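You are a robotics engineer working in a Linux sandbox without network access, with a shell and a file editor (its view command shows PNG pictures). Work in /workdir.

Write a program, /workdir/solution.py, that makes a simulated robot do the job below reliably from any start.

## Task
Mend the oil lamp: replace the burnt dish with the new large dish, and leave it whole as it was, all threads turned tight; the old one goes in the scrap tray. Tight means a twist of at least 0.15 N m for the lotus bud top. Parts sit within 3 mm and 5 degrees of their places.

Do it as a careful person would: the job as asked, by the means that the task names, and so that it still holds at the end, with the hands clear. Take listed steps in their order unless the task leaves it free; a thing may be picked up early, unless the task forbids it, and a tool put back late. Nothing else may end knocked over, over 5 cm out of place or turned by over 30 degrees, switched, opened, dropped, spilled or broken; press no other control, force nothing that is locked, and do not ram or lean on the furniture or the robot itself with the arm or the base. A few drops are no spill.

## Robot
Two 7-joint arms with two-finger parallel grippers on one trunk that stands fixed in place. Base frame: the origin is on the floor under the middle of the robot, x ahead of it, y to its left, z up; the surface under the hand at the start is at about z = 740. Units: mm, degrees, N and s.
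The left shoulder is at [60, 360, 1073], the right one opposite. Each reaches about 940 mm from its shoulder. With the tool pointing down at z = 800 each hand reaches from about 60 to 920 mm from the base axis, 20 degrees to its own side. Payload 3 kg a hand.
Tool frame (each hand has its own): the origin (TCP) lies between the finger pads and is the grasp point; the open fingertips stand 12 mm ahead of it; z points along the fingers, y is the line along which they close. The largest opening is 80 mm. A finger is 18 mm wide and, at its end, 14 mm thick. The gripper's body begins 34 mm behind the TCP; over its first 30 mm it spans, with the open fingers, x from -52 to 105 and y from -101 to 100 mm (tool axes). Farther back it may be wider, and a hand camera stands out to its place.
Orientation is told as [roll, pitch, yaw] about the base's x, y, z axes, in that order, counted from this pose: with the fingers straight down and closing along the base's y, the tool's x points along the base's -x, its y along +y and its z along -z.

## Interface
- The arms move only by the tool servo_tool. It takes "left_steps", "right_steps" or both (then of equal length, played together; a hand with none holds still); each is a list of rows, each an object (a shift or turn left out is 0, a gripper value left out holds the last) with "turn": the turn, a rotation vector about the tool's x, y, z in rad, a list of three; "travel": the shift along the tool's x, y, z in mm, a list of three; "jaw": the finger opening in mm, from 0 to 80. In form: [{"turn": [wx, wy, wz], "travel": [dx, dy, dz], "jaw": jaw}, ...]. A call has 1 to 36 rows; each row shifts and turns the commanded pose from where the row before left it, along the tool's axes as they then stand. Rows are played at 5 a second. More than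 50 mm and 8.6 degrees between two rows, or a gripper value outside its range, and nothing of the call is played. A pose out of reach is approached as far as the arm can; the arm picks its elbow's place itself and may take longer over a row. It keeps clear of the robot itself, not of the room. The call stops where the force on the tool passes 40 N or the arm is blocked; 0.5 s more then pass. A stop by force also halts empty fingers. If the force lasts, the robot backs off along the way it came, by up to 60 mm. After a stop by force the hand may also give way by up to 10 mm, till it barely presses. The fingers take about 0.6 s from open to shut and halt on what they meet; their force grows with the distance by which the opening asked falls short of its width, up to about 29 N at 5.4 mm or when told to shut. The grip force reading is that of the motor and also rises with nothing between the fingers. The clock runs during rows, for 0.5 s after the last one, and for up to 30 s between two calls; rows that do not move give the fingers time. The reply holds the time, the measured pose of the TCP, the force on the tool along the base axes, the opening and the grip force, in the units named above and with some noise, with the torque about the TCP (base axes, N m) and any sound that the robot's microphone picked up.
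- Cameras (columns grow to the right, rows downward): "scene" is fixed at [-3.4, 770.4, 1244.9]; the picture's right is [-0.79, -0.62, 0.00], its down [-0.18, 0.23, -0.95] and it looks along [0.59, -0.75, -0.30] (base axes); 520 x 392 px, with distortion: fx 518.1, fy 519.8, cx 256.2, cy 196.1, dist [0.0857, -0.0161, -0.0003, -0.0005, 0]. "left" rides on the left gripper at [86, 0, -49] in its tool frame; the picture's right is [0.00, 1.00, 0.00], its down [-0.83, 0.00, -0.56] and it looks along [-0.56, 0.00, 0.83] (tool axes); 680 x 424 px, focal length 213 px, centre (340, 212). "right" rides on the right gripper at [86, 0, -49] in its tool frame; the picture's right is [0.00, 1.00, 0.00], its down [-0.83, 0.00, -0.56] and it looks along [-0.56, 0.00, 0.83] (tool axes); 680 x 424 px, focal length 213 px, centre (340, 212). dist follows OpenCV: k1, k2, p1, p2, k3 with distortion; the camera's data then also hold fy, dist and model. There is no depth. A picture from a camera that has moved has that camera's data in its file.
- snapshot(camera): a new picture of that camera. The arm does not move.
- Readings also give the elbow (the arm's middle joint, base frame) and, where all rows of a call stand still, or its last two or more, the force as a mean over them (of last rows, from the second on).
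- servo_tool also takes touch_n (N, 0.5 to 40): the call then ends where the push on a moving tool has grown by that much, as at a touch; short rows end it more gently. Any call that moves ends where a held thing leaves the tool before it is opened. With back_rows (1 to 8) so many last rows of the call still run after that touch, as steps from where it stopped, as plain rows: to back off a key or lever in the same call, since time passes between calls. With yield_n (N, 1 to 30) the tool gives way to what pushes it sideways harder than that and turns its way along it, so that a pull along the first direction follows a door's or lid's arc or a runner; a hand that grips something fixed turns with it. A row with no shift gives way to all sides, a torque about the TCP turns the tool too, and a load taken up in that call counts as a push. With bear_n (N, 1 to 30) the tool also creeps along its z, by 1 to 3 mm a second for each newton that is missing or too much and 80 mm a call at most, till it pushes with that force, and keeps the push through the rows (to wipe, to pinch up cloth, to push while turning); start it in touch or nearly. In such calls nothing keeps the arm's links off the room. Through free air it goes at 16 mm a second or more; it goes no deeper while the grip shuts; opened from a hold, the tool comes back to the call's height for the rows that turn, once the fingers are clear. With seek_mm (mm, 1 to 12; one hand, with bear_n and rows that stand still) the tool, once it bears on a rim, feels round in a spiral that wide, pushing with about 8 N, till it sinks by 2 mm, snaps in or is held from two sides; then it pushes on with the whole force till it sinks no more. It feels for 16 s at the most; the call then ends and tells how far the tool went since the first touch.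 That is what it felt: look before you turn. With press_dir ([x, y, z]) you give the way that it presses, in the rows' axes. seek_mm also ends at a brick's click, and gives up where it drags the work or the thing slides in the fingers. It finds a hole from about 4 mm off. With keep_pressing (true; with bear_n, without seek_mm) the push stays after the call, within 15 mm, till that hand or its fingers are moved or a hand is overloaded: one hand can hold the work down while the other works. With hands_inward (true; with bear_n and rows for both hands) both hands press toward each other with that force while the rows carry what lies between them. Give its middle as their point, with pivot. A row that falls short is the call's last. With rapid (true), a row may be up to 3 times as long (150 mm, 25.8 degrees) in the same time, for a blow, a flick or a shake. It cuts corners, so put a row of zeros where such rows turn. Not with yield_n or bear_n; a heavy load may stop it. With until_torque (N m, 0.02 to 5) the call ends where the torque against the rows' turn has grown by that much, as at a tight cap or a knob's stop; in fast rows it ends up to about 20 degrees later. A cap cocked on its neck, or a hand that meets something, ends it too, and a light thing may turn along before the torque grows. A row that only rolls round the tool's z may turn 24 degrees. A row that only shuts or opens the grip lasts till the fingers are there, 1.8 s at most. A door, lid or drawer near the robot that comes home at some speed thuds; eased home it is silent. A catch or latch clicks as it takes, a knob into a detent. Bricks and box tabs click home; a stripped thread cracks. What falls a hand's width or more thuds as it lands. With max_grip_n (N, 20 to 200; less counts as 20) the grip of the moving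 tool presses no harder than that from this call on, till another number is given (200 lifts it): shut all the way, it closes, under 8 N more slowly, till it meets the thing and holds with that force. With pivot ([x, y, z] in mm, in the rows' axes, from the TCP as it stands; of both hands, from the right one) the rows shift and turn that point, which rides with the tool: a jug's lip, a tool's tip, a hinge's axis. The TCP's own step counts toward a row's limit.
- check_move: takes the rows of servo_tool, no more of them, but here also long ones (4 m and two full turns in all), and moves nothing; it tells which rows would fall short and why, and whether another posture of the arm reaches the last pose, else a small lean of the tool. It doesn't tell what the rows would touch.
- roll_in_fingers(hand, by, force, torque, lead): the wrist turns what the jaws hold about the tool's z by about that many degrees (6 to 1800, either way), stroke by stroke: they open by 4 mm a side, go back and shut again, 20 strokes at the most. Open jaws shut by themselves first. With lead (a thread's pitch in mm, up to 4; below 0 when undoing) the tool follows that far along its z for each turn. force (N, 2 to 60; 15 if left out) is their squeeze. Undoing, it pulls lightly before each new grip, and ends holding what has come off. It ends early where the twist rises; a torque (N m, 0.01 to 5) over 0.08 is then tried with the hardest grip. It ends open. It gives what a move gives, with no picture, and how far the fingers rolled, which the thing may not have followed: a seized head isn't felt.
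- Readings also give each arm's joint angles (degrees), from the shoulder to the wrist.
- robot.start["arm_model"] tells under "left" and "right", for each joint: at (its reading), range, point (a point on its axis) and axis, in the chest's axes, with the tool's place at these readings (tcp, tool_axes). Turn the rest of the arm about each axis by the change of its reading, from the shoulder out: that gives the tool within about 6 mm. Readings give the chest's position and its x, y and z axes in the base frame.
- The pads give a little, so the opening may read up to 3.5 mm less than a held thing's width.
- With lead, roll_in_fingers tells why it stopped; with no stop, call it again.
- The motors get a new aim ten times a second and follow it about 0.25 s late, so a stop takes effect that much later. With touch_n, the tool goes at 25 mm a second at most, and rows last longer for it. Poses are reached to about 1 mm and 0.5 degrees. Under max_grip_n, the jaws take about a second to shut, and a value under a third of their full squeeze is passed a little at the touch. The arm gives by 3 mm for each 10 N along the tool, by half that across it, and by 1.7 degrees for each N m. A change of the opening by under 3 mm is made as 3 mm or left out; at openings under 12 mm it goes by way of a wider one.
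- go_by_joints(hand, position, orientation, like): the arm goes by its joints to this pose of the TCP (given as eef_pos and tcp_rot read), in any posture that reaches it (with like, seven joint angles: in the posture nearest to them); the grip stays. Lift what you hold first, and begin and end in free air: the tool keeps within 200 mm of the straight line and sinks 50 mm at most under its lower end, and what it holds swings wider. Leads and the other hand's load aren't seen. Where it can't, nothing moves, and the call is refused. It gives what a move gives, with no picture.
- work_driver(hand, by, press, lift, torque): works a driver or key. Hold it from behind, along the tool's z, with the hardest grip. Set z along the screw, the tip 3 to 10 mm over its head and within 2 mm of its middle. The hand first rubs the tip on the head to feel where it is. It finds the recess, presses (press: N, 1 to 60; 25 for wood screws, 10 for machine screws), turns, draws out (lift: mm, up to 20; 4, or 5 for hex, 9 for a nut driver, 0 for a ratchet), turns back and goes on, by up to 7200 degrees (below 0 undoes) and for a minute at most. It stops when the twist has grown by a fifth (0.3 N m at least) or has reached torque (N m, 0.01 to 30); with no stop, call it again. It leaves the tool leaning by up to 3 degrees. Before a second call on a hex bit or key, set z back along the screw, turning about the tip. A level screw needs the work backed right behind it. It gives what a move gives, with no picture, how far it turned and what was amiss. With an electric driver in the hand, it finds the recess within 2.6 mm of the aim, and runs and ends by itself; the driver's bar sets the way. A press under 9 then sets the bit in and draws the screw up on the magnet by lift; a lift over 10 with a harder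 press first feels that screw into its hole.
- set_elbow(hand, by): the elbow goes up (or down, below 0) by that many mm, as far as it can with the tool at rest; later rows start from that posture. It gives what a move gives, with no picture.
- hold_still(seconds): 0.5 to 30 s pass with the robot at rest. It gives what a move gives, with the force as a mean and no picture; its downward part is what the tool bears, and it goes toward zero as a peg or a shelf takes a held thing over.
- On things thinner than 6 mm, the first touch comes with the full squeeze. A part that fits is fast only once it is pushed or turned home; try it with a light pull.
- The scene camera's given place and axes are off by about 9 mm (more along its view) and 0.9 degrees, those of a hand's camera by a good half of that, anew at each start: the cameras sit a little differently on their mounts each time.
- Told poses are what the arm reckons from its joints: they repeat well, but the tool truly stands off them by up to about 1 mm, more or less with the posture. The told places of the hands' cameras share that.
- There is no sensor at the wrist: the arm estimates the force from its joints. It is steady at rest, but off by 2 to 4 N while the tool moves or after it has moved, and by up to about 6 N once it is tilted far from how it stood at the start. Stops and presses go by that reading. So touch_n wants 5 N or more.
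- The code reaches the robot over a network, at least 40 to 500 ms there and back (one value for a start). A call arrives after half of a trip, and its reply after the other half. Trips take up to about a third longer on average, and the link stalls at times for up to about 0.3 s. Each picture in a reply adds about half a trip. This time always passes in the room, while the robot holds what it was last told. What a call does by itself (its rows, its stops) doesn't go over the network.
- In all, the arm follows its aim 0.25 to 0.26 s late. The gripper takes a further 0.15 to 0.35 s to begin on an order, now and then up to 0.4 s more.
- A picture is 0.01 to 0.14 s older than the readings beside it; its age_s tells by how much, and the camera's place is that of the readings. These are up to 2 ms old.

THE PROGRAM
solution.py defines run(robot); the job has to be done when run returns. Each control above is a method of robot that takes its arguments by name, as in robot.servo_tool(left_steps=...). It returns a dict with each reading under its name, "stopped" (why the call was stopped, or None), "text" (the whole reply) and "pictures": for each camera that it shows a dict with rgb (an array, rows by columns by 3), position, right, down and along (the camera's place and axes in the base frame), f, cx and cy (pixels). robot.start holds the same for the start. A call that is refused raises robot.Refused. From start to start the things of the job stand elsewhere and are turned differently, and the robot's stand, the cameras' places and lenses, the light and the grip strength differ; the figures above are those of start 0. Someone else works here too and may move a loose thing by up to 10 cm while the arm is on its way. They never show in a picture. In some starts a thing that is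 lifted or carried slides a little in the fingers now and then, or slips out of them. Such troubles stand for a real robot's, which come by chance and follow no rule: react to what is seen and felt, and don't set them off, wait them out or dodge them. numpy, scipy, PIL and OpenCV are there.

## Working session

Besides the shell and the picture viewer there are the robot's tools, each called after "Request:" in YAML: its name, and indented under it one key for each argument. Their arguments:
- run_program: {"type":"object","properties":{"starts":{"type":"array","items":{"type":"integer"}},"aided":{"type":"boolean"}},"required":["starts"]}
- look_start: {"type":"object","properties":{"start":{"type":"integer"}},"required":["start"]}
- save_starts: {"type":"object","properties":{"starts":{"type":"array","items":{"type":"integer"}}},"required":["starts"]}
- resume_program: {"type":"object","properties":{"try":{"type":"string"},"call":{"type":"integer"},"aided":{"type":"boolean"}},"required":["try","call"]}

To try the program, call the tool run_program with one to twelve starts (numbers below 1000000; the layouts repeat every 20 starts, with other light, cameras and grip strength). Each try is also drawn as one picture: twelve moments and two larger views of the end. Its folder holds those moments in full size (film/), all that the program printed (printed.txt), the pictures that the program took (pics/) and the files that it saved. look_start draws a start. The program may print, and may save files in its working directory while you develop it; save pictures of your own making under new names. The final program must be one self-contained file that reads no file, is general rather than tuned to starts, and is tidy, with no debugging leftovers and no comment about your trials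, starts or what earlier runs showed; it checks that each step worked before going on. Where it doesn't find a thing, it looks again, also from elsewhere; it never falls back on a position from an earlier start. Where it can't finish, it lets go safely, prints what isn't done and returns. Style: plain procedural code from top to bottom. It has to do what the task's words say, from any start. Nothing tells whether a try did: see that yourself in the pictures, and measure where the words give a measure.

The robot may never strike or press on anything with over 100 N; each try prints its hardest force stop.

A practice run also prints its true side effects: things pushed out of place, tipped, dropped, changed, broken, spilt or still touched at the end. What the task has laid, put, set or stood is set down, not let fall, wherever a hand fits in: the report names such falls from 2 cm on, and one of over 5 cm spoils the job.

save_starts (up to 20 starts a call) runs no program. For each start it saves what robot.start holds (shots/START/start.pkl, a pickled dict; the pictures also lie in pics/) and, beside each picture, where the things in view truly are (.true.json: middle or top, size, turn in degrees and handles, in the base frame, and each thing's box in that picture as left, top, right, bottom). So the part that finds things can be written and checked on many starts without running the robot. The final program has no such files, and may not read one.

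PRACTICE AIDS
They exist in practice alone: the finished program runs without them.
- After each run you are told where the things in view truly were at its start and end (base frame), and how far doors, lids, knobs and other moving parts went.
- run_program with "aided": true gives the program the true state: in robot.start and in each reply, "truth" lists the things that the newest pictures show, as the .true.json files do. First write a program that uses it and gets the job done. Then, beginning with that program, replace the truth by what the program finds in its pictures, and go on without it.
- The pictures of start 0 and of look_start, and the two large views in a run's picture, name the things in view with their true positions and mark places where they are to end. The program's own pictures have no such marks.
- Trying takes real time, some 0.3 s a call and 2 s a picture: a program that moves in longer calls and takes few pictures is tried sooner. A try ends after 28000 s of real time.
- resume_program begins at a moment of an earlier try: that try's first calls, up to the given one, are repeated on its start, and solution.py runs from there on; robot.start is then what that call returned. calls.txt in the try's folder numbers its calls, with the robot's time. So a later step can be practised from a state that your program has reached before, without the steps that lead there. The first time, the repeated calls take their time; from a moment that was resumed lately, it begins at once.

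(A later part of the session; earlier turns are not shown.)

View /workdir/view/a.png

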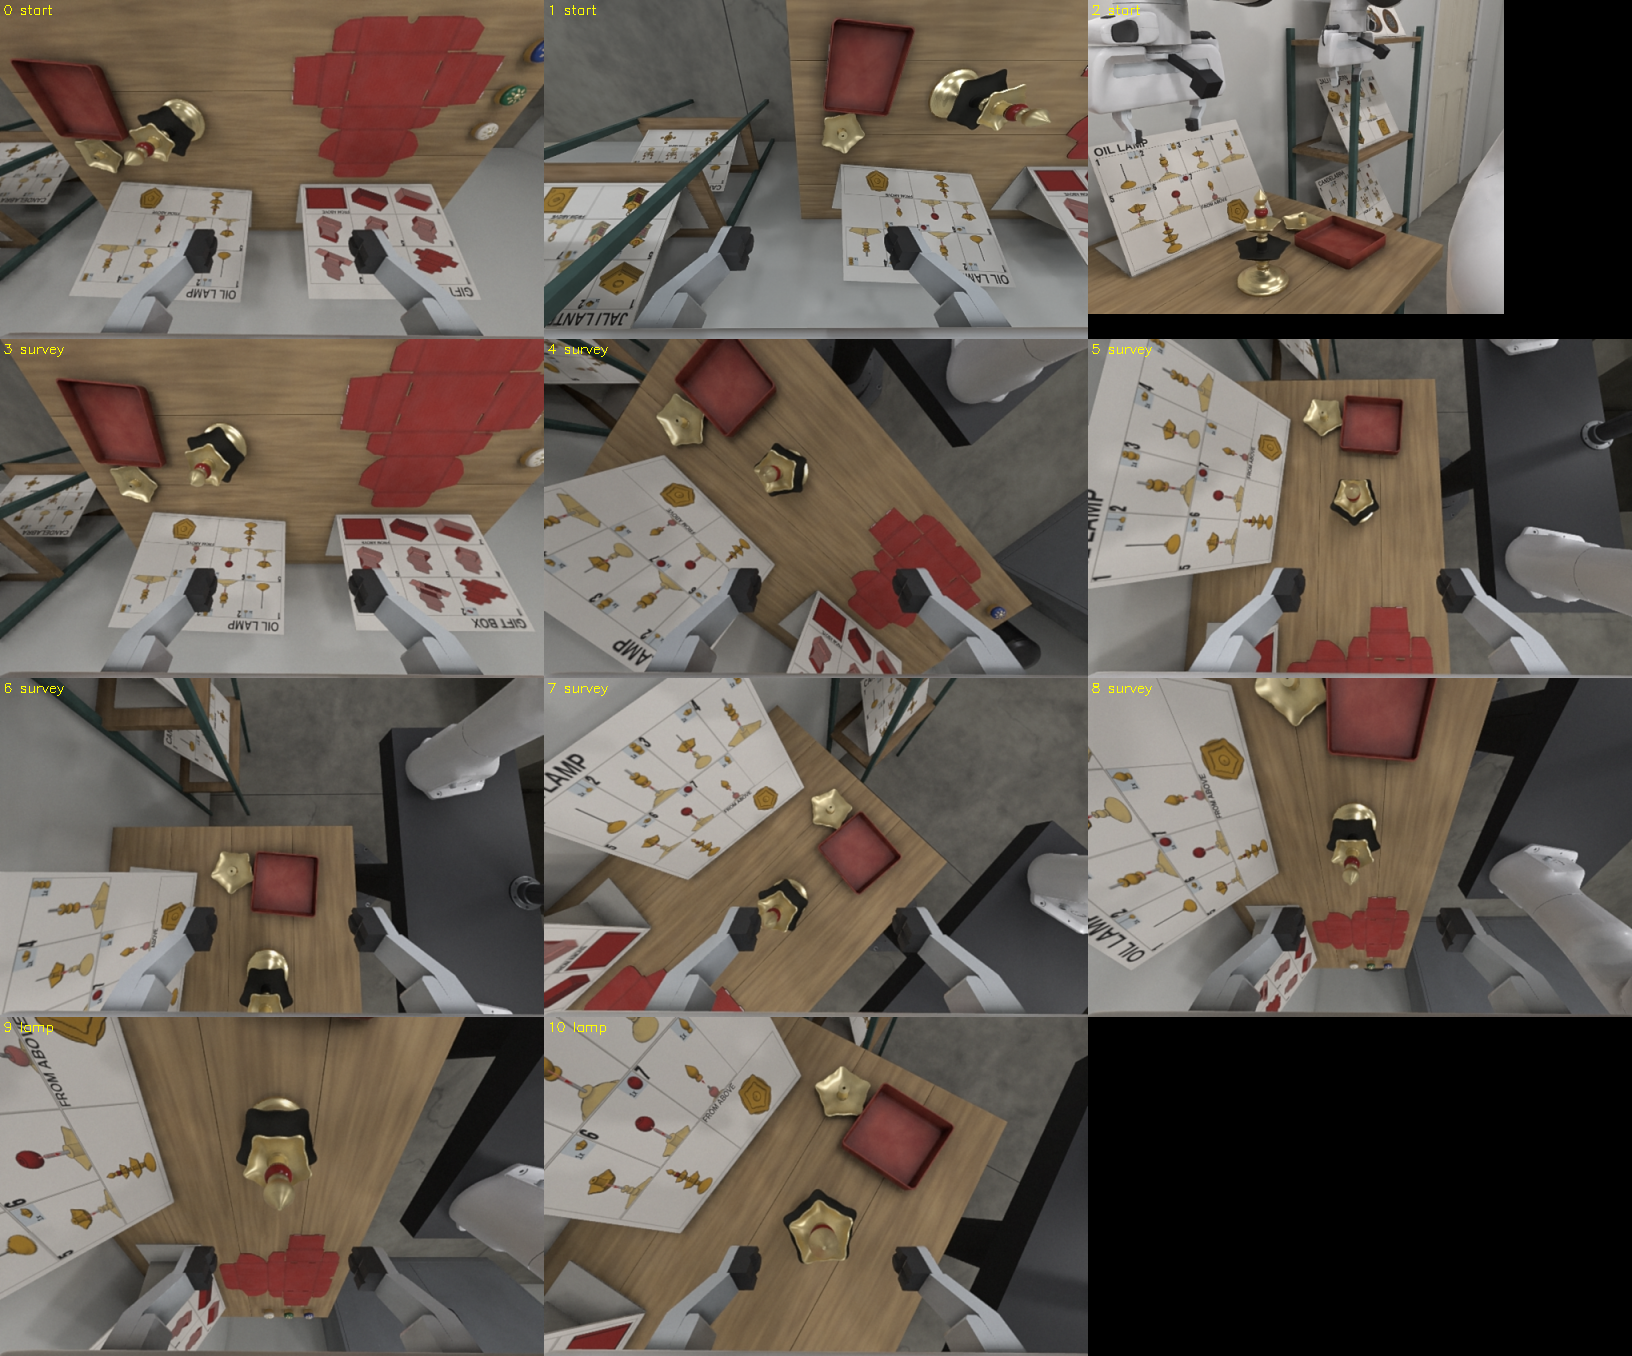

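View /workdir/start0/pics/000_scene.png

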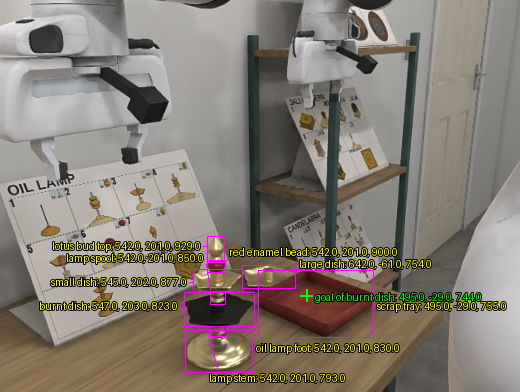

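```bash
cd /workdir && for r in 012_start10 012_start11 012_start12 012_start13 013_start14 013_start15 013_start16 013_start17; do echo == $r; cut -c1-210 runs/$r/out.txt; done
```

```text
== 012_start10
0 0.0 variant 0 [653. 255. 929.]
29 22.6 [-22.4, 19.6, 34.4, 113.7, -14.0, 50.8, 19.1] [250.0, -100.0]
33 25.3 [-49.2, 35.2, 66.1, 112.0, -38.4, 58.4, -154.6] [60.0, -290.0]
35 26.8 [('foot', 653, 255, 830, 96, 0), ('small', 657, 255, 877, 96, 0), ('bead', 653, 255, 900, 96, 0), ('top', 653, 255, 929, 96, 0)]
43 29.4 gripped (0.01, 0.8)
53 31.6 (None, [652.3, 254.3, 926.9], [0.3, -0.2, 178.8], 'F', [-1.4, -3.4, 0.2], 'T', [0.03, 0.08, 0.08], 26.6, 31.0, []) (0.08, 0.2)
62 33.9 (None, [652.3, 254.3, 927.0], [0.3, -0.3, -173.2], 'F', [-2.6, -3.1, -0.4], 'T', [0.1, 0.04, 0.18], 26.6, 31.3, []) (0.17, -0.3)
74 36.1 (None, [652.4, 254.3, 927.0], [0.3, -0.3, -165.1], 'F', [-1.8, -2.2, 0.7], 'T', [0.0, 0.07, 0.08], 26.6, 30.7, []) (0.07, 0.9)
89 38.4 (None, [652.4, 254.3, 927.0], [0.3, -0.3, -157.1], 'F', [-0.1, -1.9, -0.4], 'T', [0.09, 0.27, -0.11], 26.6, 31.0, []) (-0.12, -0.3)
91 38.4 [('foot', 653, 255, 830, 96, 0), ('small', 657, 255, 877, 96, 0), ('bead', 653, 255, 900, 96, 0), ('top', 653, 255, 929, 127, 0)]
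109 41.3 undo 0 (None, [652.9, 254.7, 927.7], [-0.1, 0.1, 75.8], 'F', [0.9, -1.9, 0.7], 'T', [0.12, 0.13, 0.02], 26.6, 31.5, []) [-8.2, 20.3, 19.1, 115.1, -8.9, 45.9, 91.8]
112 41.3 [('foot', 653, 255, 830, 96, 0), ('small', 657, 255, 877, 96, 0), ('bead', 653, 255, 900, 96, 0), ('top', 653, 255, 930, 0, 0)]
120 45.4 back (None, [652.5, 255.8, 927.1], [0.1, 0.2, 170.3], 'F', [1.1, -0.1, 0.7], 'T', [-0.07, 0.13, 0.08], 36.6, 0.0, [])
145 49.9 undo 1 (None, [652.9, 255.1, 927.6], [-0.1, 0.1, 75.9], 'F', [0.3, -2.8, 0.0], 'T', [0.26, 0.02, -0.03], 26.6, 30.7, []) [-7.3, 20.2, 18.1, 115.1, -8.4, 45.9, 91.5]
152 54.1 back (None, [653.3, 255.1, 928.1], [0.3, -0.3, 170.9], 'F', [0.5, -0.6, 0.3], 'T', [0.08, 0.09, -0.01], 36.6, 0.0, [])
179 58.4 undo 2 (None, [652.8, 254.1, 928.7], [-0.2, 0.3, 76.3], 'F', [-1.6, -4.2, 0.9], 'T', [0.06, 0.11, 0.09], 26.6, 31.6, []) [-7.3, 20.1, 18.2, 115.1, -8.2, 45.9, 91.8]
189 62.9 back (None, [653.4, 256.8, 928.3], [0.2, -0.1, 170.7], 'F', [0.8, -1.3, 0.9], 'T', [0.13, 0.11, 0.01], 36.6, 0.0, [])
214 67.2 undo 3 (None, [653.0, 254.5, 929.4], [-0.1, 0.2, 76.0], 'F', [-1.4, -4.2, 1.7], 'T', [0.2, 0.09, 0.15], 26.6, 31.5, []) [-6.5, 19.9, 17.3, 115.0, -7.8, 46.1, 91.3]
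215 67.2 [('foot', 653, 255, 830, 96, 0), ('small', 657, 255, 877, 96, 0), ('bead', 653, 255, 900, 96, 0), ('top', 653, 255, 932, 76, 0)]
223 71.5 back (None, [652.9, 255.8, 929.6], [0.1, -0.3, 170.4], 'F', [-0.1, -0.3, -1.0], 'T', [0.06, -0.02, 0.07], 35.5, 0.0, [])
243 75.8 undo 4 (None, [653.2, 254.9, 930.0], [0.0, 0.1, 76.1], 'F', [-0.9, -3.8, 2.1], 'T', [-0.1, 0.18, 0.09], 26.6, 30.9, []) [-4.1, 19.7, 14.8, 115.0, -6.7, 46.1, 90.6]
251 79.9 back (None, [652.9, 256.7, 930.2], [0.3, -0.3, 170.6], 'F', [0.5, 1.5, 1.3], 'T', [-0.06, 0.05, -0.01], 36.6, 0.0, [])
273 84.2 undo 5 (None, [653.1, 255.2, 930.8], [-0.1, 0.2, 76.4], 'F', [0.3, -5.2, 3.2], 'T', [0.25, -0.09, 0.01], 26.6, 30.8, []) [-3.8, 19.5, 14.4, 115.0, -6.4, 46.2, 90.6]
279 88.1 back (None, [653.2, 256.6, 930.4], [0.3, -0.3, 170.5], 'F', [3.2, -0.9, 1.5], 'T', [0.21, 0.23, 0.07], 36.6, 0.1, [])
299 92.4 undo 6 (None, [653.0, 255.2, 930.9], [0.0, 0.2, 76.3], 'F', [-1.9, -3.6, 1.7], 'T', [0.02, 0.13, 0.0], 26.6, 31.6, []) [-2.6, 19.4, 13.2, 115.0, -5.8, 46.2, 90.2]
301 92.4 [('foot', 653, 255, 830, 96, 0), ('small', 657, 256, 877, 96, 0), ('bead', 653, 255, 900, 96, 0), ('top', 653, 255, 934, 153, 0)]
308 96.9 back (None, [653.1, 256.2, 931.3], [0.3, 0.1, 170.5], 'F', [-0.3, -1.7, 1.1], 'T', [0.14, -0.08, 0.16], 36.6, 0.1, [])
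325 101.2 undo 7 (None, [652.9, 255.3, 932.3], [-0.1, 0.3, 76.1], 'F', [2.0, -4.0, 0.4], 'T', [0.15, -0.03, 0.0], 26.6, 30.9, []) [-0.7, 19.1, 11.1, 115.0, -4.6, 46.2, 89.1]
331 105.1 back (None, [652.8, 255.4, 932.3], [0.0, 0.0, 170.6], 'F', [1.7, -1.5, -1.1], 'T', [0.05, 0.16, 0.08], 36.6, 0.0, [])
348 109.5 undo 8 (None, [653.5, 255.7, 931.8], [0.1, 0.1, 75.9], 'F', [0.6, -0.2, -0.2], 'T', [0.12, 0.17, 0.14], 26.6, 30.8, []) [-0.8, 19.3, 11.3, 114.8, -5.0, 46.5, 89.2]
349 109.5 [('foot', 653, 255, 830, 96, 0), ('small', 657, 256, 877, 96, 0), ('bead', 653, 255, 900, 96, 0), ('top', 653, 256, 935, -36, 0)]
353 113.4 back (None, [653.0, 255.1, 934.5], [0.3, 0.2, 170.6], 'F', [1.2, 1.2, -0.1], 'T', [-0.1, 0.08, 0.08], 35.9, 0.0, [])
371 117.5 undo 9 (None, [652.6, 255.5, 933.6], [-0.1, 0.1, 75.9], 'F', [2.4, 0.3, 0.8], 'T', [0.08, -0.02, 0.02], 26.6, 31.2, []) [-1.3, 19.0, 11.8, 115.1, -5.1, 46.4, 89.3]
372 117.5 [('foot', 653, 255, 830, 96, 0), ('small', 657, 256, 877, 96, 0), ('bead', 653, 255, 900, 96, 0), ('top', 653, 255, 935, -131, 0)]
377 118.7 lift6 (None, [653.0, 254.4, 939.6], [0.0, 0.2, 75.7], 'F', [0.9, -0.3, -1.1], 'T', [-0.02, 0.07, 0.01], 26.6, 31.1, []) [('foot', 653, 255, 830, 96, 0), ('small', 657, 256, 877, 96, 0), ('bead', 653, 
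381 120.2 lift25 (None, [653.1, 254.4, 958.7], [0.0, 0.2, 75.7], 'F', [1.5, -0.6, 0.9], 'T', [0.02, 0.15, -0.02], 26.6, 31.1, []) [('foot', 653, 255, 830, 96, 0), ('small', 657, 256, 877, 96, 0), ('bead', 653, 
386 123.1 touch ("stopped in row 1 (left hand): the force on the tool changed by as much as was asked; the commanded pose now lies on the row's line, as far along as the tool got", [653.0, 255.5, 933.5], [0.0, 
396 125.8 do 0 ('stopped in row 6 (left hand): the torque grew by the amount asked; the commanded pose is now the measured one', [653.2, 255.1, 933.2], [0.0, 0.3, -36.6], 'F', [1.0, -0.1, -0.7], 'T', [-0.05, 0.
398 125.8 [('foot', 653, 255, 830, 96, 0), ('small', 657, 256, 877, 96, 0), ('bead', 653, 255, 900, 96, 0), ('top', 653, 255, 935, 116, 0)]
406 129.4 held (0.14, 0.6) (0.11, 0.7)
407 131.5 back (None, [653.1, 254.9, 932.7], [0.1, 0.1, 77.2], 'F', [0.5, -1.5, -0.1], 'T', [0.17, -0.01, -0.01], 36.6, 0.0, [])
426 137.2 do 1 (None, [653.0, 255.2, 932.1], [-0.2, -0.1, 171.7], 'F', [-0.1, -1.7, 2.9], 'T', [0.28, 0.1, 0.1], 26.6, 31.4, [])
432 140.8 back (None, [652.6, 254.7, 931.1], [0.1, 0.0, 66.8], 'F', [-0.4, 0.7, 0.2], 'T', [-0.02, 0.03, -0.02], 36.6, 0.1, [])
447 145.4 do 2 (None, [653.5, 255.0, 930.6], [-0.1, 0.0, 161.3], 'F', [2.4, 0.8, 1.2], 'T', [-0.07, -0.11, -0.01], 26.6, 30.6, [])
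451 149.1 back (None, [652.4, 255.0, 930.5], [0.4, -0.2, 66.0], 'F', [0.1, -0.2, 1.0], 'T', [-0.01, 0.07, -0.14], 36.6, 0.1, [])
458 151.5 do 3 ('stopped in row 2 (left hand): the torque grew by the amount asked; the commanded pose is now the measured one', [652.4, 254.4, 930.1], [0.4, -0.1, 56.1], 'F', [1.1, 0.0, 0.8], 'T', [-0.08, 0.1,
459 151.5 [('foot', 653, 255, 830, 96, 0), ('small', 657, 256, 877, 96, 0), ('bead', 653, 255, 900, 96, 0), ('top', 653, 255, 933, -64, 0)]
466 155.2 held (0.14, 0.3) (0.1, 0.0)
468 156.8 back (None, [653.2, 254.7, 930.2], [0.4, 0.0, 81.5], 'F', [1.1, -0.9, 0.0], 'T', [0.16, 0.25, 0.05], 36.6, 0.1, [])
490 162.9 do 4 (None, [653.6, 254.9, 929.5], [-0.1, -0.1, 176.7], 'F', [0.3, 0.7, 3.6], 'T', [-0.16, 0.19, 0.14], 26.6, 31.3, [])
495 166.5 back (None, [652.6, 254.9, 929.4], [0.6, 0.0, 67.4], 'F', [1.2, -1.4, -0.9], 'T', [0.09, 0.16, 0.03], 36.6, 0.0, [])
514 171.3 do 5 ('stopped in row 8 (left hand): the torque grew by the amount asked; the commanded pose is now the measured one', [653.0, 255.5, 928.9], [0.2, 0.5, -93.6], 'F', [-0.3, -0.6, -0.6], 'T', [0.23, -0
516 171.3 [('foot', 653, 255, 830, 96, 0), ('small', 657, 256, 877, 96, 0), ('bead', 653, 255, 900, 96, 0), ('top', 653, 255, 932, -130, 0)]
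525 175.1 held (0.17, -0.9) (0.16, -1.0)
529 177.7 back (None, [652.8, 255.2, 929.4], [-0.1, -0.4, 73.9], 'F', [0.6, 0.2, -0.3], 'T', [0.01, 0.12, 0.08], 36.6, 0.1, [])
554 182.6 do 6 (None, [653.2, 255.0, 928.4], [-0.2, 0.3, 168.4], 'F', [-1.4, 0.8, 3.6], 'T', [-0.07, 0.01, -0.02], 26.6, 31.5, [])
557 182.6 [('foot', 653, 255, 830, 96, 0), ('small', 657, 256, 877, 96, 0), ('bead', 653, 255, 900, 96, 0), ('top', 653, 255, 931, -35, 0)]
564 186.6 back (None, [653.3, 254.7, 927.1], [0.2, -0.6, 67.1], 'F', [2.4, -0.9, -0.5], 'T', [0.02, 0.3, 0.05], 35.9, 0.0, [])
578 189.1 do 7 ('stopped in row 2 (left hand): the torque grew by the amount asked; the commanded pose is now the measured one', [653.1, 255.1, 927.3], [0.3, -0.5, 54.2], 'F', [-0.6, -1.0, 2.2], 'T', [0.15, 0.0
580 189.1 [('foot', 653, 255, 830, 96, 0), ('small', 657, 256, 877, 96, 0), ('bead', 653, 255, 900, 96, 0), ('top', 653, 255, 931, -48, 0)]
594 193.2 held (0.16, 0.9) (0.13, 0.6)
598 195.8 free (0.05, 1.9)
618 199.2 pressed (0.06, 11.6) (None, [653.2, 255.2, 927.3], [-0.2, -0.8, 86.5], 'F', [-2.8, 0.8, 11.6], 'T', [0.1, 0.26, 0.06], 27.4, 30.7, [])
631 201.5 (None, [653.3, 255.1, 927.3], [-0.2, -0.6, 80.4], 'F', [-3.8, 0.5, 10.8], 'T', [0.14, 0.02, 0.05]) (0.05, 10.5)
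648 203.7 (None, [653.3, 255.1, 927.3], [-0.2, -0.5, 74.7], 'F', [-4.7, 1.2, 10.6], 'T', [-0.06, 0.09, 0.04]) (0.07, 10.7)
665 205.9 (None, [653.3, 255.1, 927.3], [-0.2, -0.5, 68.5], 'F', [-4.4, 1.1, 9.6], 'T', [0.22, 0.01, 0.06]) (0.04, 8.7)
668 205.9 [('foot', 653, 255, 830, 96, 0), ('small', 657, 256, 877, 96, 0), ('bead', 653, 255, 900, 96, 0), ('top', 653, 255, 931, -66, 0)]
684 208.4 (None, [653.4, 255.1, 927.3], [-0.1, -0.7, 62.7], 'F', [-4.4, 0.0, 10.8], 'T', [0.01, 0.09, 0.0]) (0.02, 11.1)
701 210.6 (None, [653.4, 255.1, 927.3], [-0.1, -0.6, 56.4], 'F', [-3.9, 0.4, 12.5], 'T', [0.2, 0.08, 0.02]) (0.03, 11.3)
716 212.8 (None, [653.4, 255.1, 927.3], [0.0, -0.7, 50.5], 'F', [-4.4, -0.1, 9.9], 'T', [0.0, 0.05, 0.13]) (0.09, 9.4)
718 212.8 [('foot', 653, 255, 830, 96, 0), ('small', 657, 256, 877, 96, 0), ('bead', 653, 255, 900, 96, 0), ('top', 653, 255, 931, -84, 0)]
734 215.3 (None, [653.5, 255.1, 927.2], [0.0, -0.6, 44.4], 'F', [-3.7, -0.7, 10.0], 'T', [0.22, 0.18, 0.17]) (0.17, 9.7)
747 217.5 (None, [653.6, 255.1, 927.3], [0.0, -0.6, 38.6], 'F', [-4.5, 1.0, 10.4], 'T', [-0.01, -0.05, 0.05]) (0.06, 10.5)
761 219.7 (None, [653.6, 255.0, 927.2], [0.2, -0.6, 32.6], 'F', [-2.8, 3.8, 10.8], 'T', [-0.43, 0.25, 0.02]) (0.03, 11.0)
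763 219.7 [('foot', 653, 255, 830, 96, 0), ('small', 657, 256, 877, 96, 0), ('bead', 653, 255, 900, 96, 0), ('top', 653, 255, 931, -102, 0)]
776 222.2 (None, [653.6, 255.0, 927.2], [0.3, -0.6, 26.6], 'F', [-3.9, 2.2, 11.9], 'T', [-0.06, -0.06, -0.06]) (-0.03, 11.8)
789 224.5 (None, [653.6, 255.0, 927.2], [0.3, -0.6, 20.5], 'F', [-3.3, 1.5, 11.2], 'T', [-0.1, 0.09, 0.02]) (0.02, 11.0)
804 226.8 (None, [653.7, 255.0, 927.2], [0.3, -0.5, 14.8], 'F', [-2.4, 3.2, 9.7], 'T', [-0.15, -0.16, 0.01]) (0.04, 10.4)
807 226.8 [('foot', 654, 255, 830, 96, 0), ('small', 658, 256, 877, 96, 0), ('bead', 654, 255, 900, 96, 0), ('top', 654, 255, 931, -120, 0)]
817 230.2 open (0.02, 0.1) [('foot', 654, 255, 830, 96, 0), ('small', 658, 256, 877, 96, 0), ('bead', 653, 255, 900, 96, 0), ('top', 654, 255, 931, -120, 0)]
== 012_start11
0 0.0 variant 1 [486.  89. 929.]
27 22.6 [-17.8, 2.4, 50.3, 134.5, -3.0, 43.8, 34.4] [280.0, -80.0]
32 25.4 [-31.8, 3.9, 64.3, 134.3, -4.9, 44.2, -168.8] [70.0, -280.0]
34 26.9 [('foot', 486, 89, 830, 159, 0), ('small', 487, 93, 877, 159, 0), ('bead', 486, 89, 900, 159, 0), ('top', 486, 89, 929, 159, 0)]
43 29.8 gripped (0.13, 0.3)
52 32.0 pressed (0.15, 8.6) (None, [485.4, 88.4, 926.8], [-0.4, 0.2, 155.8], 'F', [-5.1, -1.7, 8.6], 'T', [0.11, -0.16, 0.15], 26.6, 42.3, [])
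61 34.3 (None, [485.5, 88.4, 926.8], [-0.4, 0.2, 163.3], 'F', [-4.5, -1.4, 9.5], 'T', [-0.04, -0.13, 0.08], 26.6, 42.3, []) (0.08, 9.6)
70 36.6 (None, [485.5, 88.4, 926.9], [-0.4, 0.3, 171.3], 'F', [-4.3, -2.0, 9.9], 'T', [0.0, -0.09, 0.0], 26.6, 41.7, []) (0.01, 9.9)
83 38.9 (None, [485.6, 88.4, 926.8], [-0.3, 0.4, 179.6], 'F', [-3.1, -2.2, 6.2], 'T', [-0.21, 0.01, -0.02], 26.6, 42.0, []) (0.0, 8.3)
96 41.2 (None, [485.6, 88.3, 926.8], [-0.3, 0.3, -172.6], 'F', [-5.3, -0.2, 9.4], 'T', [0.03, -0.23, 0.06], 26.6, 42.3, []) (0.06, 9.4)
99 41.2 [('foot', 486, 89, 830, 159, 0), ('small', 487, 93, 877, 159, 0), ('bead', 486, 89, 900, 159, 0), ('top', 486, 89, 929, -169, 0)]
118 44.4 undo 0 (None, [486.8, 89.7, 927.5], [0.1, -0.3, 60.7], 'F', [2.0, 0.1, 1.0], 'T', [0.02, -0.18, 0.1], 26.6, 42.6, []) [0.9, 6.1, 31.4, 135.6, -5.5, 39.5, 97.1]
121 44.4 [('foot', 487, 90, 830, 161, 0), ('small', 488, 94, 877, 161, 0), ('bead', 487, 90, 900, 161, 0), ('top', 487, 90, 930, 64, 0)]
130 48.8 back (None, [485.0, 89.0, 927.7], [0.0, 0.0, 155.5], 'F', [-0.5, -0.4, 1.0], 'T', [0.25, -0.09, -0.1], 36.4, 0.1, [])
158 53.2 undo 1 (None, [487.1, 90.9, 928.4], [0.0, -0.3, 61.1], 'F', [3.3, 2.8, 2.0], 'T', [-0.14, 0.15, -0.02], 26.6, 41.7, []) [1.6, 5.9, 30.6, 135.7, -5.2, 39.4, 97.2]
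167 57.3 back (None, [484.4, 87.4, 927.8], [-0.1, 0.1, 155.1], 'F', [-0.9, 1.4, 1.3], 'T', [-0.16, -0.03, 0.01], 36.7, 0.0, [])
197 61.5 undo 2 (None, [485.7, 89.8, 928.6], [0.2, -0.4, 60.6], 'F', [2.5, 7.0, 3.5], 'T', [0.2, -0.09, 0.2], 26.6, 41.6, []) [5.2, 5.7, 27.2, 135.6, -4.7, 39.7, 96.5]
208 66.0 back (None, [484.8, 86.4, 928.4], [-0.1, 0.3, 155.3], 'F', [0.1, 1.0, 0.3], 'T', [-0.04, 0.11, 0.06], 36.4, 0.1, [])
235 70.4 undo 3 (None, [483.1, 87.4, 928.9], [0.4, -0.3, 60.6], 'F', [-3.6, 2.3, 5.1], 'T', [0.32, 0.19, 0.17], 26.3, 41.8, []) [7.8, 5.4, 24.9, 135.6, -4.0, 39.9, 96.3]
236 70.4 [('foot', 484, 88, 830, 165, 0), ('small', 485, 92, 877, 165, 0), ('bead', 484, 88, 900, 165, 0), ('top', 484, 89, 932, 138, 0)]
244 75.1 back (None, [487.2, 88.3, 928.8], [-0.3, 0.0, 155.3], 'F', [-0.2, -0.6, 1.1], 'T', [-0.06, -0.03, 0.08], 36.4, 0.1, [])
264 79.6 undo 4 (None, [486.3, 86.0, 930.4], [0.0, -0.3, 60.9], 'F', [-4.1, -5.8, 1.2], 'T', [-0.06, -0.18, -0.09], 26.6, 41.7, []) [12.0, 5.4, 20.6, 135.2, -3.4, 39.8, 96.2]
274 84.3 back (None, [487.2, 91.0, 929.4], [-0.2, 0.3, 155.3], 'F', [-0.2, -2.0, 1.0], 'T', [-0.07, -0.03, 0.05], 36.4, 0.0, [])
293 88.7 undo 5 (None, [487.4, 93.7, 930.4], [-0.5, -0.1, 60.6], 'F', [2.2, 5.4, 1.7], 'T', [-0.1, -0.18, 0.04], 26.9, 42.4, []) [14.5, 4.7, 17.5, 136.2, -2.5, 38.8, 94.4]
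306 93.1 back (None, [486.2, 88.1, 930.4], [-0.2, -0.1, 154.9], 'F', [0.5, 4.5, 0.3], 'T', [0.19, 0.08, 0.02], 36.4, 2.9, [])
329 97.7 undo 6 (None, [486.4, 85.3, 930.9], [0.2, -0.1, 60.4], 'F', [3.6, -4.2, 1.4], 'T', [0.05, 0.27, 0.14], 26.6, 42.3, []) [16.9, 5.3, 15.9, 135.1, -2.4, 40.0, 94.9]
331 97.7 [('foot', 489, 86, 831, -164, 1), ('small', 487, 90, 878, -164, 1), ('bead', 488, 87, 901, -164, 1), ('top', 487, 87, 934, 48, 1)]
345 102.1 back (None, [485.3, 89.6, 932.3], [-0.1, 0.2, 155.3], 'F', [-0.2, 0.0, 2.0], 'T', [-0.04, -0.2, -0.02], 36.4, 0.0, [])
360 106.6 undo 7 (None, [483.3, 90.3, 932.7], [-0.4, -0.2, 60.6], 'F', [-5.9, 0.1, 4.8], 'T', [-0.08, 0.06, -0.09], 26.3, 42.3, []) [17.9, 4.2, 14.6, 136.4, -1.9, 39.2, 94.5]
375 111.1 back (None, [487.8, 87.0, 932.0], [0.1, 0.3, 155.1], 'F', [-1.3, -3.8, 0.2], 'T', [-0.04, -0.22, 0.17], 36.7, 1.9, [])
393 115.5 undo 8 (None, [490.3, 88.8, 932.4], [-0.6, -0.3, 61.0], 'F', [6.4, -1.3, 0.4], 'T', [0.05, -0.14, 0.02], 26.3, 42.4, []) [18.8, 5.1, 13.4, 135.2, -2.3, 39.3, 94.9]
395 115.5 [('foot', 496, 95, 831, -116, 1), ('small', 492, 97, 878, -116, 1), ('bead', 495, 96, 901, -116, 1), ('top', 494, 95, 935, -63, 1)]
< truncated lines 115-277 >
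..., -0.4, 179.2], 'F', [-1.1, -0.4, 0.3], 'T', [0.1, -0.07, -0.05], 36.7, 0.1, [])
223 67.2 undo 3 (None, [384.7, 219.5, 928.9], [0.0, 0.0, 84.8], 'F', [-5.2, 1.5, 5.5], 'T', [0.02, 0.0, -0.07], 26.5, 35.0, []) [-11.4, -23.5, 39.1, 162.4, 23.8, 38.7, 91.1]
225 67.2 [('foot', 385, 221, 830, 114, 0), ('small', 389, 222, 877, 114, 0), ('bead', 385, 221, 900, 114, 0), ('top', 385, 221, 932, 96, 0)]
232 71.6 back (None, [385.6, 220.2, 929.0], [-0.3, -0.2, 178.9], 'F', [-0.2, 0.6, -1.6], 'T', [0.2, -0.06, -0.11], 36.5, 0.1, [])
249 75.8 undo 4 (None, [384.5, 219.6, 929.6], [0.1, 0.0, 84.8], 'F', [-4.5, 1.2, 5.0], 'T', [-0.04, 0.1, -0.03], 26.7, 35.0, []) [-11.2, -23.6, 38.9, 162.3, 23.6, 39.0, 91.3]
257 80.0 back (None, [385.6, 220.1, 930.2], [0.0, -0.3, 179.3], 'F', [-1.0, 0.8, -0.8], 'T', [0.16, 0.07, 0.07], 36.7, 0.0, [])
275 84.2 undo 5 (None, [384.9, 219.4, 930.9], [0.1, -0.1, 84.9], 'F', [-4.5, -3.8, 0.9], 'T', [0.0, -0.25, -0.05], 26.7, 35.2, []) [-11.0, -23.8, 38.6, 162.2, 23.4, 39.3, 91.5]
285 88.9 back (None, [385.7, 220.6, 930.5], [-0.2, -0.4, 179.0], 'F', [-2.6, -0.5, -0.2], 'T', [0.06, -0.24, -0.1], 36.7, 0.0, [])
302 92.9 undo 6 (None, [385.6, 220.0, 931.4], [0.2, 0.1, 84.8], 'F', [-6.5, -1.3, 4.0], 'T', [-0.07, -0.19, 0.07], 26.7, 35.3, []) [-11.0, -23.7, 38.4, 162.2, 23.4, 39.3, 91.2]
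304 92.9 [('foot', 386, 221, 830, 114, 0), ('small', 389, 223, 877, 114, 0), ('bead', 386, 221, 900, 114, 0), ('top', 386, 221, 934, 173, 0)]
312 97.5 back (None, [384.8, 220.6, 931.4], [0.0, -0.6, 179.1], 'F', [-0.9, -0.8, -0.8], 'T', [0.18, -0.12, -0.04], 35.6, 0.1, [])
329 101.7 undo 7 (None, [385.0, 220.6, 932.2], [0.1, 0.0, 85.1], 'F', [-3.6, -0.5, 2.0], 'T', [0.11, -0.24, -0.02], 26.5, 34.7, []) [-9.6, -23.7, 36.8, 162.4, 22.4, 39.3, 92.2]
334 105.3 back (None, [384.7, 219.3, 931.8], [-0.2, -0.3, 179.1], 'F', [-1.3, 0.1, -0.1], 'T', [0.16, -0.11, -0.01], 36.5, 0.0, [])
353 109.5 undo 8 (None, [385.0, 220.6, 931.7], [0.2, 0.0, 85.1], 'F', [-1.8, 4.9, 0.3], 'T', [0.3, -0.16, -0.07], 26.5, 34.9, []) [-10.7, -23.9, 38.1, 162.3, 23.2, 39.5, 91.8]
354 109.5 [('foot', 385, 221, 830, 114, 0), ('small', 389, 222, 877, 114, 0), ('bead', 385, 221, 900, 114, 0), ('top', 385, 220, 935, -16, 0)]
363 113.7 back (None, [384.8, 218.3, 933.8], [-0.1, -0.3, 179.3], 'F', [-0.5, -0.6, -0.7], 'T', [0.21, 0.06, -0.12], 36.5, 0.0, [])
384 117.9 undo 9 (None, [384.5, 220.1, 933.7], [0.5, -0.2, 84.8], 'F', [0.7, 5.3, -0.1], 'T', [0.18, -0.14, -0.02], 26.5, 34.8, []) [-10.6, -24.1, 38.0, 162.0, 22.9, 40.2, 91.7]
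385 117.9 [('foot', 385, 220, 830, 114, 0), ('small', 389, 222, 877, 114, 0), ('bead', 385, 220, 900, 114, 0), ('top', 385, 220, 935, -110, 1)]
390 119.0 lift6 (None, [384.4, 218.7, 937.8], [0.2, 0.0, 84.7], 'F', [-0.7, 5.6, -4.2], 'T', [0.15, -0.06, -0.03], 26.5, 34.9, []) [('foot', 385, 220, 831, 114, 0), ('small', 389, 221, 877, 114, 0), ('bead', 38
395 120.4 lift25 (None, [384.9, 218.3, 959.4], [0.1, 0.2, 84.7], 'F', [-1.3, 1.2, -1.1], 'T', [-0.03, -0.17, -0.04], 26.5, 34.9, []) [('foot', 385, 221, 830, 114, 0), ('small', 389, 222, 877, 114, 0), ('bead', 
401 122.9 touch ("stopped in row 1 (left hand): the force on the tool changed by as much as was asked; the commanded pose now lies on the row's line, as far along as the tool got", [384.9, 218.1, 938.8], [0.1, 
416 126.6 seek ('stopped in row 3 (left hand): it sank and bears again, or is held from two sides; the commanded pose is now the measured one', [385.0, 220.7, 933.4], [0.2, 0.2, 84.7], 'F', [-2.1, -0.1, 0.0], '
427 129.7 do 0 ('stopped in row 7 (left hand): the torque grew by the amount asked; the commanded pose is now the measured one', [385.1, 220.4, 933.0], [0.0, 0.1, -51.3], 'F', [-0.5, -2.1, -2.6], 'T', [0.2, -0.
429 129.7 [('foot', 385, 221, 830, 114, 0), ('small', 389, 222, 877, 114, 0), ('bead', 385, 220, 900, 114, 0), ('top', 385, 221, 935, 114, 0)]
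437 133.3 held (0.19, -1.2) (0.18, -1.0)
439 135.5 back (None, [385.0, 220.0, 932.3], [0.2, 0.0, 77.0], 'F', [-1.0, 1.0, 0.3], 'T', [-0.04, -0.15, -0.09], 36.5, 0.0, [])
448 138.4 do 1 ('stopped in row 3 (left hand): the torque grew by the amount asked; the commanded pose is now the measured one', [384.5, 220.4, 932.3], [0.1, 0.0, 23.9], 'F', [-0.1, 1.2, 0.1], 'T', [-0.07, -0.1
449 138.4 [('foot', 385, 221, 830, 114, 0), ('small', 389, 222, 877, 114, 0), ('bead', 385, 220, 900, 114, 0), ('top', 385, 221, 934, 61, 0)]
455 141.9 held (0.07, 0.2) (0.08, -0.2)
456 143.5 back (None, [385.2, 220.0, 931.6], [0.3, -0.1, 82.0], 'F', [-2.3, -1.0, 0.8], 'T', [0.19, -0.16, 0.1], 36.5, 0.0, [])
473 148.3 do 2 (None, [386.0, 220.3, 931.0], [0.1, -0.1, 176.4], 'F', [2.8, 3.4, 0.3], 'T', [0.04, -0.02, -0.11], 26.7, 34.8, [])
478 152.2 back (None, [384.2, 218.8, 930.3], [0.3, -0.1, 66.4], 'F', [-2.1, 0.5, -1.4], 'T', [-0.05, -0.21, 0.03], 35.6, 0.1, [])
493 156.8 do 3 (None, [384.8, 218.9, 930.3], [-0.1, 0.1, 161.4], 'F', [5.5, 1.8, 0.9], 'T', [-0.02, 0.15, -0.13], 26.7, 34.9, [])
494 156.8 [('foot', 384, 220, 831, 114, 1), ('small', 387, 221, 878, 114, 1), ('bead', 383, 219, 901, 114, 1), ('top', 383, 220, 934, -109, 1)]
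502 161.2 back (None, [383.9, 219.5, 928.9], [0.3, -0.1, 63.8], 'F', [-1.0, 1.3, -0.2], 'T', [-0.09, -0.08, 0.02], 35.9, 0.2, [])
523 165.8 do 4 (None, [385.3, 219.6, 928.5], [0.2, 0.0, 158.3], 'F', [5.2, -0.8, -0.5], 'T', [-0.11, -0.09, 0.0], 26.7, 35.1, [])
531 169.9 back (None, [383.4, 219.6, 928.5], [0.2, 0.0, 64.2], 'F', [-0.5, 2.3, -1.2], 'T', [-0.21, -0.07, -0.03], 35.9, 0.1, [])
544 172.6 do 5 ('stopped in row 3 (left hand): the torque grew by the amount asked; the commanded pose is now the measured one', [383.6, 219.9, 928.6], [0.3, 0.0, 17.8], 'F', [-2.7, 0.8, -0.7], 'T', [0.11, -0.1
547 172.6 [('foot', 385, 220, 830, 114, 0), ('small', 389, 221, 877, 114, 0), ('bead', 385, 220, 900, 114, 0), ('top', 385, 220, 932, -60, 0)]
555 176.2 held (0.06, -1.1) (0.06, -1.2)
557 177.8 back (None, [385.2, 219.0, 929.1], [0.3, -0.1, 79.1], 'F', [-0.9, 0.5, -0.3], 'T', [0.08, 0.0, 0.01], 36.7, 0.0, [])
584 183.0 do 6 (None, [385.5, 219.9, 928.4], [0.1, -0.1, 173.9], 'F', [1.1, 3.8, 0.1], 'T', [-0.05, -0.09, -0.01], 26.7, 35.2, [])
586 183.0 [('foot', 385, 220, 830, 114, 0), ('small', 389, 221, 877, 114, 0), ('bead', 385, 220, 900, 114, 0), ('top', 385, 220, 931, 35, 0)]
596 187.2 back (None, [384.2, 219.5, 927.5], [0.3, 0.0, 64.7], 'F', [-0.7, 0.5, -0.4], 'T', [-0.11, 0.03, 0.03], 35.6, 0.1, [])
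625 192.0 do 7 (None, [386.1, 219.3, 926.7], [0.1, -0.2, 159.6], 'F', [3.0, 0.5, 2.2], 'T', [-0.04, -0.1, -0.03], 26.7, 35.0, [])
636 196.5 back (None, [382.5, 219.5, 926.1], [0.1, -0.2, 63.4], 'F', [-1.6, 0.5, 1.3], 'T', [0.07, -0.21, 0.04], 35.9, 0.1, [])
652 198.9 do 8 ('stopped in row 3 (left hand): the torque grew by the amount asked; the commanded pose is now the measured one', [383.5, 219.4, 926.0], [0.3, -0.1, 28.0], 'F', [-1.7, 0.8, -1.0], 'T', [0.14, -0.
654 198.9 [('foot', 385, 220, 830, 114, 0), ('small', 389, 221, 877, 114, 0), ('bead', 385, 220, 900, 114, 0), ('top', 385, 220, 931, 95, 0)]
668 202.5 held (0.05, -1.1) (0.05, -1.1)
671 205.0 free (-0.05, -1.3)
692 208.3 pressed (-0.04, 9.7) (None, [384.5, 219.6, 926.7], [-0.1, -0.2, 84.0], 'F', [-5.8, 0.2, 9.7], 'T', [0.29, -0.06, -0.04], 26.7, 34.9, [])
707 210.4 (None, [384.5, 219.6, 926.7], [-0.1, -0.2, 78.3], 'F', [-7.1, 1.9, 13.6], 'T', [0.1, 0.0, -0.04]) (-0.05, 13.3)
722 212.7 (None, [384.5, 219.6, 926.7], [-0.1, -0.2, 71.9], 'F', [-6.9, 2.7, 12.4], 'T', [0.06, 0.04, 0.1]) (0.1, 12.3)
735 214.8 (None, [384.5, 219.6, 926.6], [-0.1, -0.2, 66.2], 'F', [-6.2, 1.2, 13.2], 'T', [0.17, 0.03, 0.05]) (0.07, 13.3)
736 214.8 [('foot', 385, 220, 830, 114, 0), ('small', 389, 221, 877, 114, 0), ('bead', 385, 220, 900, 114, 0), ('top', 385, 220, 930, 77, 0)]
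749 217.1 (None, [384.6, 219.6, 926.6], [-0.1, -0.2, 60.1], 'F', [-6.3, 1.8, 12.4], 'T', [0.18, 0.11, 0.03]) (0.01, 12.2)
762 219.2 (None, [384.6, 219.5, 926.6], [-0.1, -0.3, 54.0], 'F', [-8.0, 2.1, 11.4], 'T', [-0.01, -0.17, 0.05]) (0.06, 11.7)
777 221.3 (None, [384.6, 219.6, 926.6], [-0.1, -0.4, 47.9], 'F', [-3.9, 1.5, 12.0], 'T', [0.11, 0.28, 0.07]) (0.07, 12.2)
778 221.3 [('foot', 385, 220, 830, 114, 0), ('small', 389, 221, 877, 114, 0), ('bead', 385, 220, 900, 114, 0), ('top', 385, 220, 930, 58, 0)]
792 223.5 (None, [384.7, 219.5, 926.6], [-0.1, -0.4, 41.9], 'F', [-4.6, 1.4, 10.6], 'T', [0.21, -0.24, 0.09]) (0.1, 10.3)
806 225.6 (None, [384.6, 219.5, 926.6], [-0.1, -0.3, 36.0], 'F', [-5.7, 1.3, 9.8], 'T', [0.01, -0.21, 0.07]) (0.08, 9.6)
820 227.7 (None, [384.7, 219.5, 926.5], [0.0, -0.4, 30.2], 'F', [-6.0, 3.3, 9.2], 'T', [-0.12, -0.26, 0.02]) (-0.01, 9.1)
822 227.7 [('foot', 385, 220, 830, 114, 0), ('small', 389, 221, 877, 114, 0), ('bead', 385, 219, 900, 114, 0), ('top', 385, 220, 930, 41, 0)]
838 230.1 (None, [384.7, 219.5, 926.5], [0.0, -0.4, 24.0], 'F', [-7.3, 2.8, 9.8], 'T', [-0.16, -0.39, -0.04]) (-0.05, 9.5)
853 232.2 (None, [384.7, 219.5, 926.5], [0.0, -0.4, 18.2], 'F', [-6.4, 2.6, 10.2], 'T', [-0.24, -0.39, -0.04]) (-0.06, 10.4)
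867 234.2 (None, [384.7, 219.5, 926.5], [0.1, -0.4, 12.3], 'F', [-4.8, 2.9, 9.9], 'T', [-0.25, -0.17, -0.11]) (-0.11, 9.9)
869 234.2 [('foot', 385, 220, 830, 114, 0), ('small', 389, 221, 877, 114, 0), ('bead', 385, 219, 900, 114, 0), ('top', 385, 220, 930, 23, 0)]
879 237.1 open (-0.08, -1.0) [('foot', 385, 220, 830, 114, 0), ('small', 389, 221, 877, 114, 0), ('bead', 385, 219, 900, 114, 0), ('top', 385, 220, 930, 23, 0)]
== 013_start14
15.5 variant 0 [536. 123. 929.]
25.2 [('foot', 830, 89), ('small', 877, 89), ('top', 929, 89)]
31.5 undo3 ((0.03, -0.9, 2.8), (0.08, -1.0, 2.8), -0.05) [('foot', 830, 89), ('small', 877, 89), ('top', 929, 92)]
38.0 undo9 ((0.09, -0.8, 8.7), (0.05, -0.8, 8.7), 0.04) [('foot', 830, 89), ('small', 877, 89), ('top', 929, 97)]
45.0 undo70 ((-0.1, 0.1, 69.9), (-0.12, 0.1, 69.9), 0.02) [('foot', 830, 89), ('small', 877, 89), ('top', 929, 159)]
51.9 0 ((0.07, -0.2, 34.8), (0.1, -0.3, 34.8), -0.03) [('foot', 830, 89), ('small', 877, 89), ('top', 929, 124)]
58.4 1 ((-0.01, -0.9, 19.9), (0.0, -0.9, 19.9), -0.01) [('foot', 830, 89), ('small', 877, 89), ('top', 929, 109)]
64.7 2 ((-0.01, -0.7, 10.0), (0.01, -0.7, 10.0), -0.02) [('foot', 830, 89), ('small', 877, 89), ('top', 929, 99)]
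70.9 3 ((0.08, -1.1, -0.1), (0.06, -1.1, -0.1), 0.02) [('foot', 830, 89), ('small', 877, 89), ('top', 929, 89)]
76.9 4 ((-0.06, -0.6, -10.0), (-0.09, -0.7, -10.0), 0.03) [('foot', 830, 89), ('small', 877, 89), ('top', 929, 79)]
82.7 5 ((0.08, -0.6, -19.9), (0.03, -0.7, -19.9), 0.05) [('foot', 830, 89), ('small', 877, 89), ('top', 929, 69)]
88.4 6 ((0.07, -0.1, -30.0), (-0.01, -0.1, -30.0), 0.08) [('foot', 830, 89), ('small', 877, 89), ('top', 929, 59)]
94.4 7 ((0.34, -0.2, -44.9), (0.21, -0.2, -45.0), 0.13) [('foot', 830, 89), ('small', 877, 89), ('top', 929, 44)]
100.5 8 ((0.24, -2.1, -59.7), (0.08, -1.9, -60.2), 0.16) [('foot', 830, 87), ('small', 877, 87), ('top', 929, 34)]
106.6 9 ((0.16, -0.3, -74.9), (0.0, -0.3, -74.9), 0.16) [('foot', 830, 82), ('small', 877, 82), ('top', 929, 25)]
== 013_start15
15.6 variant 1 [380. 130. 929.]
25.9 [('foot', 830, 100), ('small', 877, 100), ('top', 929, 100)]
32.6 undo3 ((0.05, 0.8, 2.7), (0.09, 0.8, 2.7), -0.04) [('foot', 830, 100), ('small', 877, 100), ('top', 929, 103)]
39.2 undo9 ((0.13, 1.0, 9.0), (0.1, 1.1, 9.0), 0.03) [('foot', 830, 100), ('small', 877, 100), ('top', 929, 110)]
46.5 undo70 ((0.02, 1.3, 69.9), (0.0, 1.2, 69.9), 0.02) [('foot', 830, 100), ('small', 877, 100), ('top', 929, 171)]
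53.6 0 ((0.1, 14.5, 35.0), (0.09, 0.2, 35.0), 0.01) [('foot', 830, 100), ('small', 877, 100), ('top', 929, 136)]
61.8 1 ((-0.01, 14.8, 20.1), (0.0, 0.7, 20.1), -0.01) [('foot', 830, 100), ('small', 877, 100), ('top', 929, 121)]
69.6 2 ((0.11, 13.3, 10.2), (0.11, -0.2, 10.2), 0.0) [('foot', 830, 100), ('small', 877, 100), ('top', 929, 111)]
77.3 3 ((0.1, 13.5, 0.0), (0.05, -0.3, 0.0), 0.05) [('foot', 830, 100), ('small', 877, 100), ('top', 929, 101)]
85.0 4 ((-0.01, 13.3, -9.8), (-0.07, -0.4, -9.9), 0.06) [('foot', 830, 100), ('small', 877, 100), ('top', 929, 91)]
92.7 5 ((0.07, 12.9, -20.0), (0.01, -0.9, -20.0), 0.06) [('foot', 830, 100), ('small', 877, 100), ('top', 929, 81)]
100.4 6 ((0.17, 11.8, -29.9), (0.08, -1.8, -29.9), 0.09) [('foot', 830, 100), ('small', 877, 100), ('top', 929, 71)]
108.4 7 ((0.06, 13.5, -44.8), (-0.04, 0.2, -44.8), 0.1) [('foot', 830, 100), ('small', 877, 100), ('top', 929, 56)]
116.5 8 ((0.23, 11.8, -59.4), (0.02, -0.2, -59.4), 0.21) [('foot', 830, 99), ('small', 877, 98), ('top', 929, 42)]
124.3 9 ((0.2, 12.0, -74.3), (-0.14, -0.4, -74.4), 0.34) [('foot', 830, 95), ('small', 877, 95), ('top', 929, 29)]
== 013_start16
14.4 variant 2 [406.  47. 929.]
23.9 [('foot', 830, 146), ('small', 877, 146), ('top', 929, 146)]
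30.1 undo3 ((-0.12, 0.8, 3.1), (-0.09, 0.9, 3.1), -0.03) [('foot', 830, 146), ('small', 877, 146), ('top', 929, 149)]
36.1 undo9 ((-0.01, 0.3, 9.1), (-0.02, 0.3, 9.1), 0.01) [('foot', 830, 146), ('small', 877, 146), ('top', 929, 155)]
43.2 undo70 ((0.04, 3.3, 70.4), (0.05, 0.3, 69.9), -0.01) [('foot', 830, 146), ('small', 877, 146), ('top', 929, -143)]
51.4 ('stopped in row 6 (left hand): the torque grew by the amount ', [406.4, 46.7, 925.8], -60.9, 'Tz', -0.13, 27.0, 26.0) ((-0.08, 0.2, -60.9), (-0.07, 0.1, -60.9), -0.01) [('foot', 830, 147), ('small', 877, 
59.1 ('stopped in row 2 (left hand): the torque grew by the amount ', [406.8, 46.6, 931.3], -33.2, 'Tz', -0.17, 26.6, 26.5) ((-0.15, 0.9, -33.1), (-0.08, 0.9, -33.0), -0.07) [('foot', 830, 148), ('small', 877, 
67.2 ('stopped in row 3 (left hand): the torque grew by the amount ', [407.8, 46.8, 934.3], -14.8, 'Tz', -0.35, 26.6, 25.9) ((-0.28, 1.1, -14.5), (-0.13, 1.2, -14.5), -0.15) [('foot', 830, 148), ('small', 877, 
77.2 ('', [408.4, 46.4, 936.9], -24.0, 'Tz', 0.31, 26.6, 25.8) ((0.28, 6.1, -24.1), (0.11, 1.8, -24.1), 0.17) [('foot', 830, 147), ('small', 877, 147), ('top', 929, 91)]
== 013_start17
18.2 variant 3 [525. 231. 929.]
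30.5 [('foot', 830, 139), ('small', 877, 139), ('top', 929, 139)]
38.6 undo3 ((0.16, 0.6, 2.7), (0.2, 1.5, 3.2), -0.04) [('foot', 830, 139), ('small', 877, 139), ('top', 929, 142)]
46.6 undo9 ((0.13, 1.9, 8.9), (0.12, 2.0, 8.9), 0.01) [('foot', 830, 139), ('small', 877, 139), ('top', 929, 148)]
55.1 undo70 ((0.21, 1.4, 70.1), (0.19, 1.3, 70.1), 0.02) [('foot', 830, 139), ('small', 877, 139), ('top', 929, -151)]
72.3 ('the twist at the wrist rose to the torque asked for', [525.9, 231.7, 926.6], 16.3, 'Tz', 0.35, 41.7, 0.0) ['fingers rolled: 86.0', 'strokes: 3', 'stopped: the twist at the wrist rose to the torque asked 
86.6 ('', [525.4, 231.6, 926.3], 176.4, 'Tz', 0.46, 42.0, 0.1) ['fingers rolled: 200.0', 'strokes: 2'] [('foot', 830, 139), ('small', 877, 139), ('top', 929, 88)]
95.0 undo3 ((0.18, 0.9, 179.3), (0.31, 0.7, 179.4), -0.13) [('foot', 830, 139), ('small', 877, 139), ('top', 929, 91)]
103.1 undo9 ((0.19, 0.3, -174.8), (0.25, 0.4, -174.8), -0.06) [('foot', 830, 139), ('small', 877, 139), ('top', 929, 97)]
```

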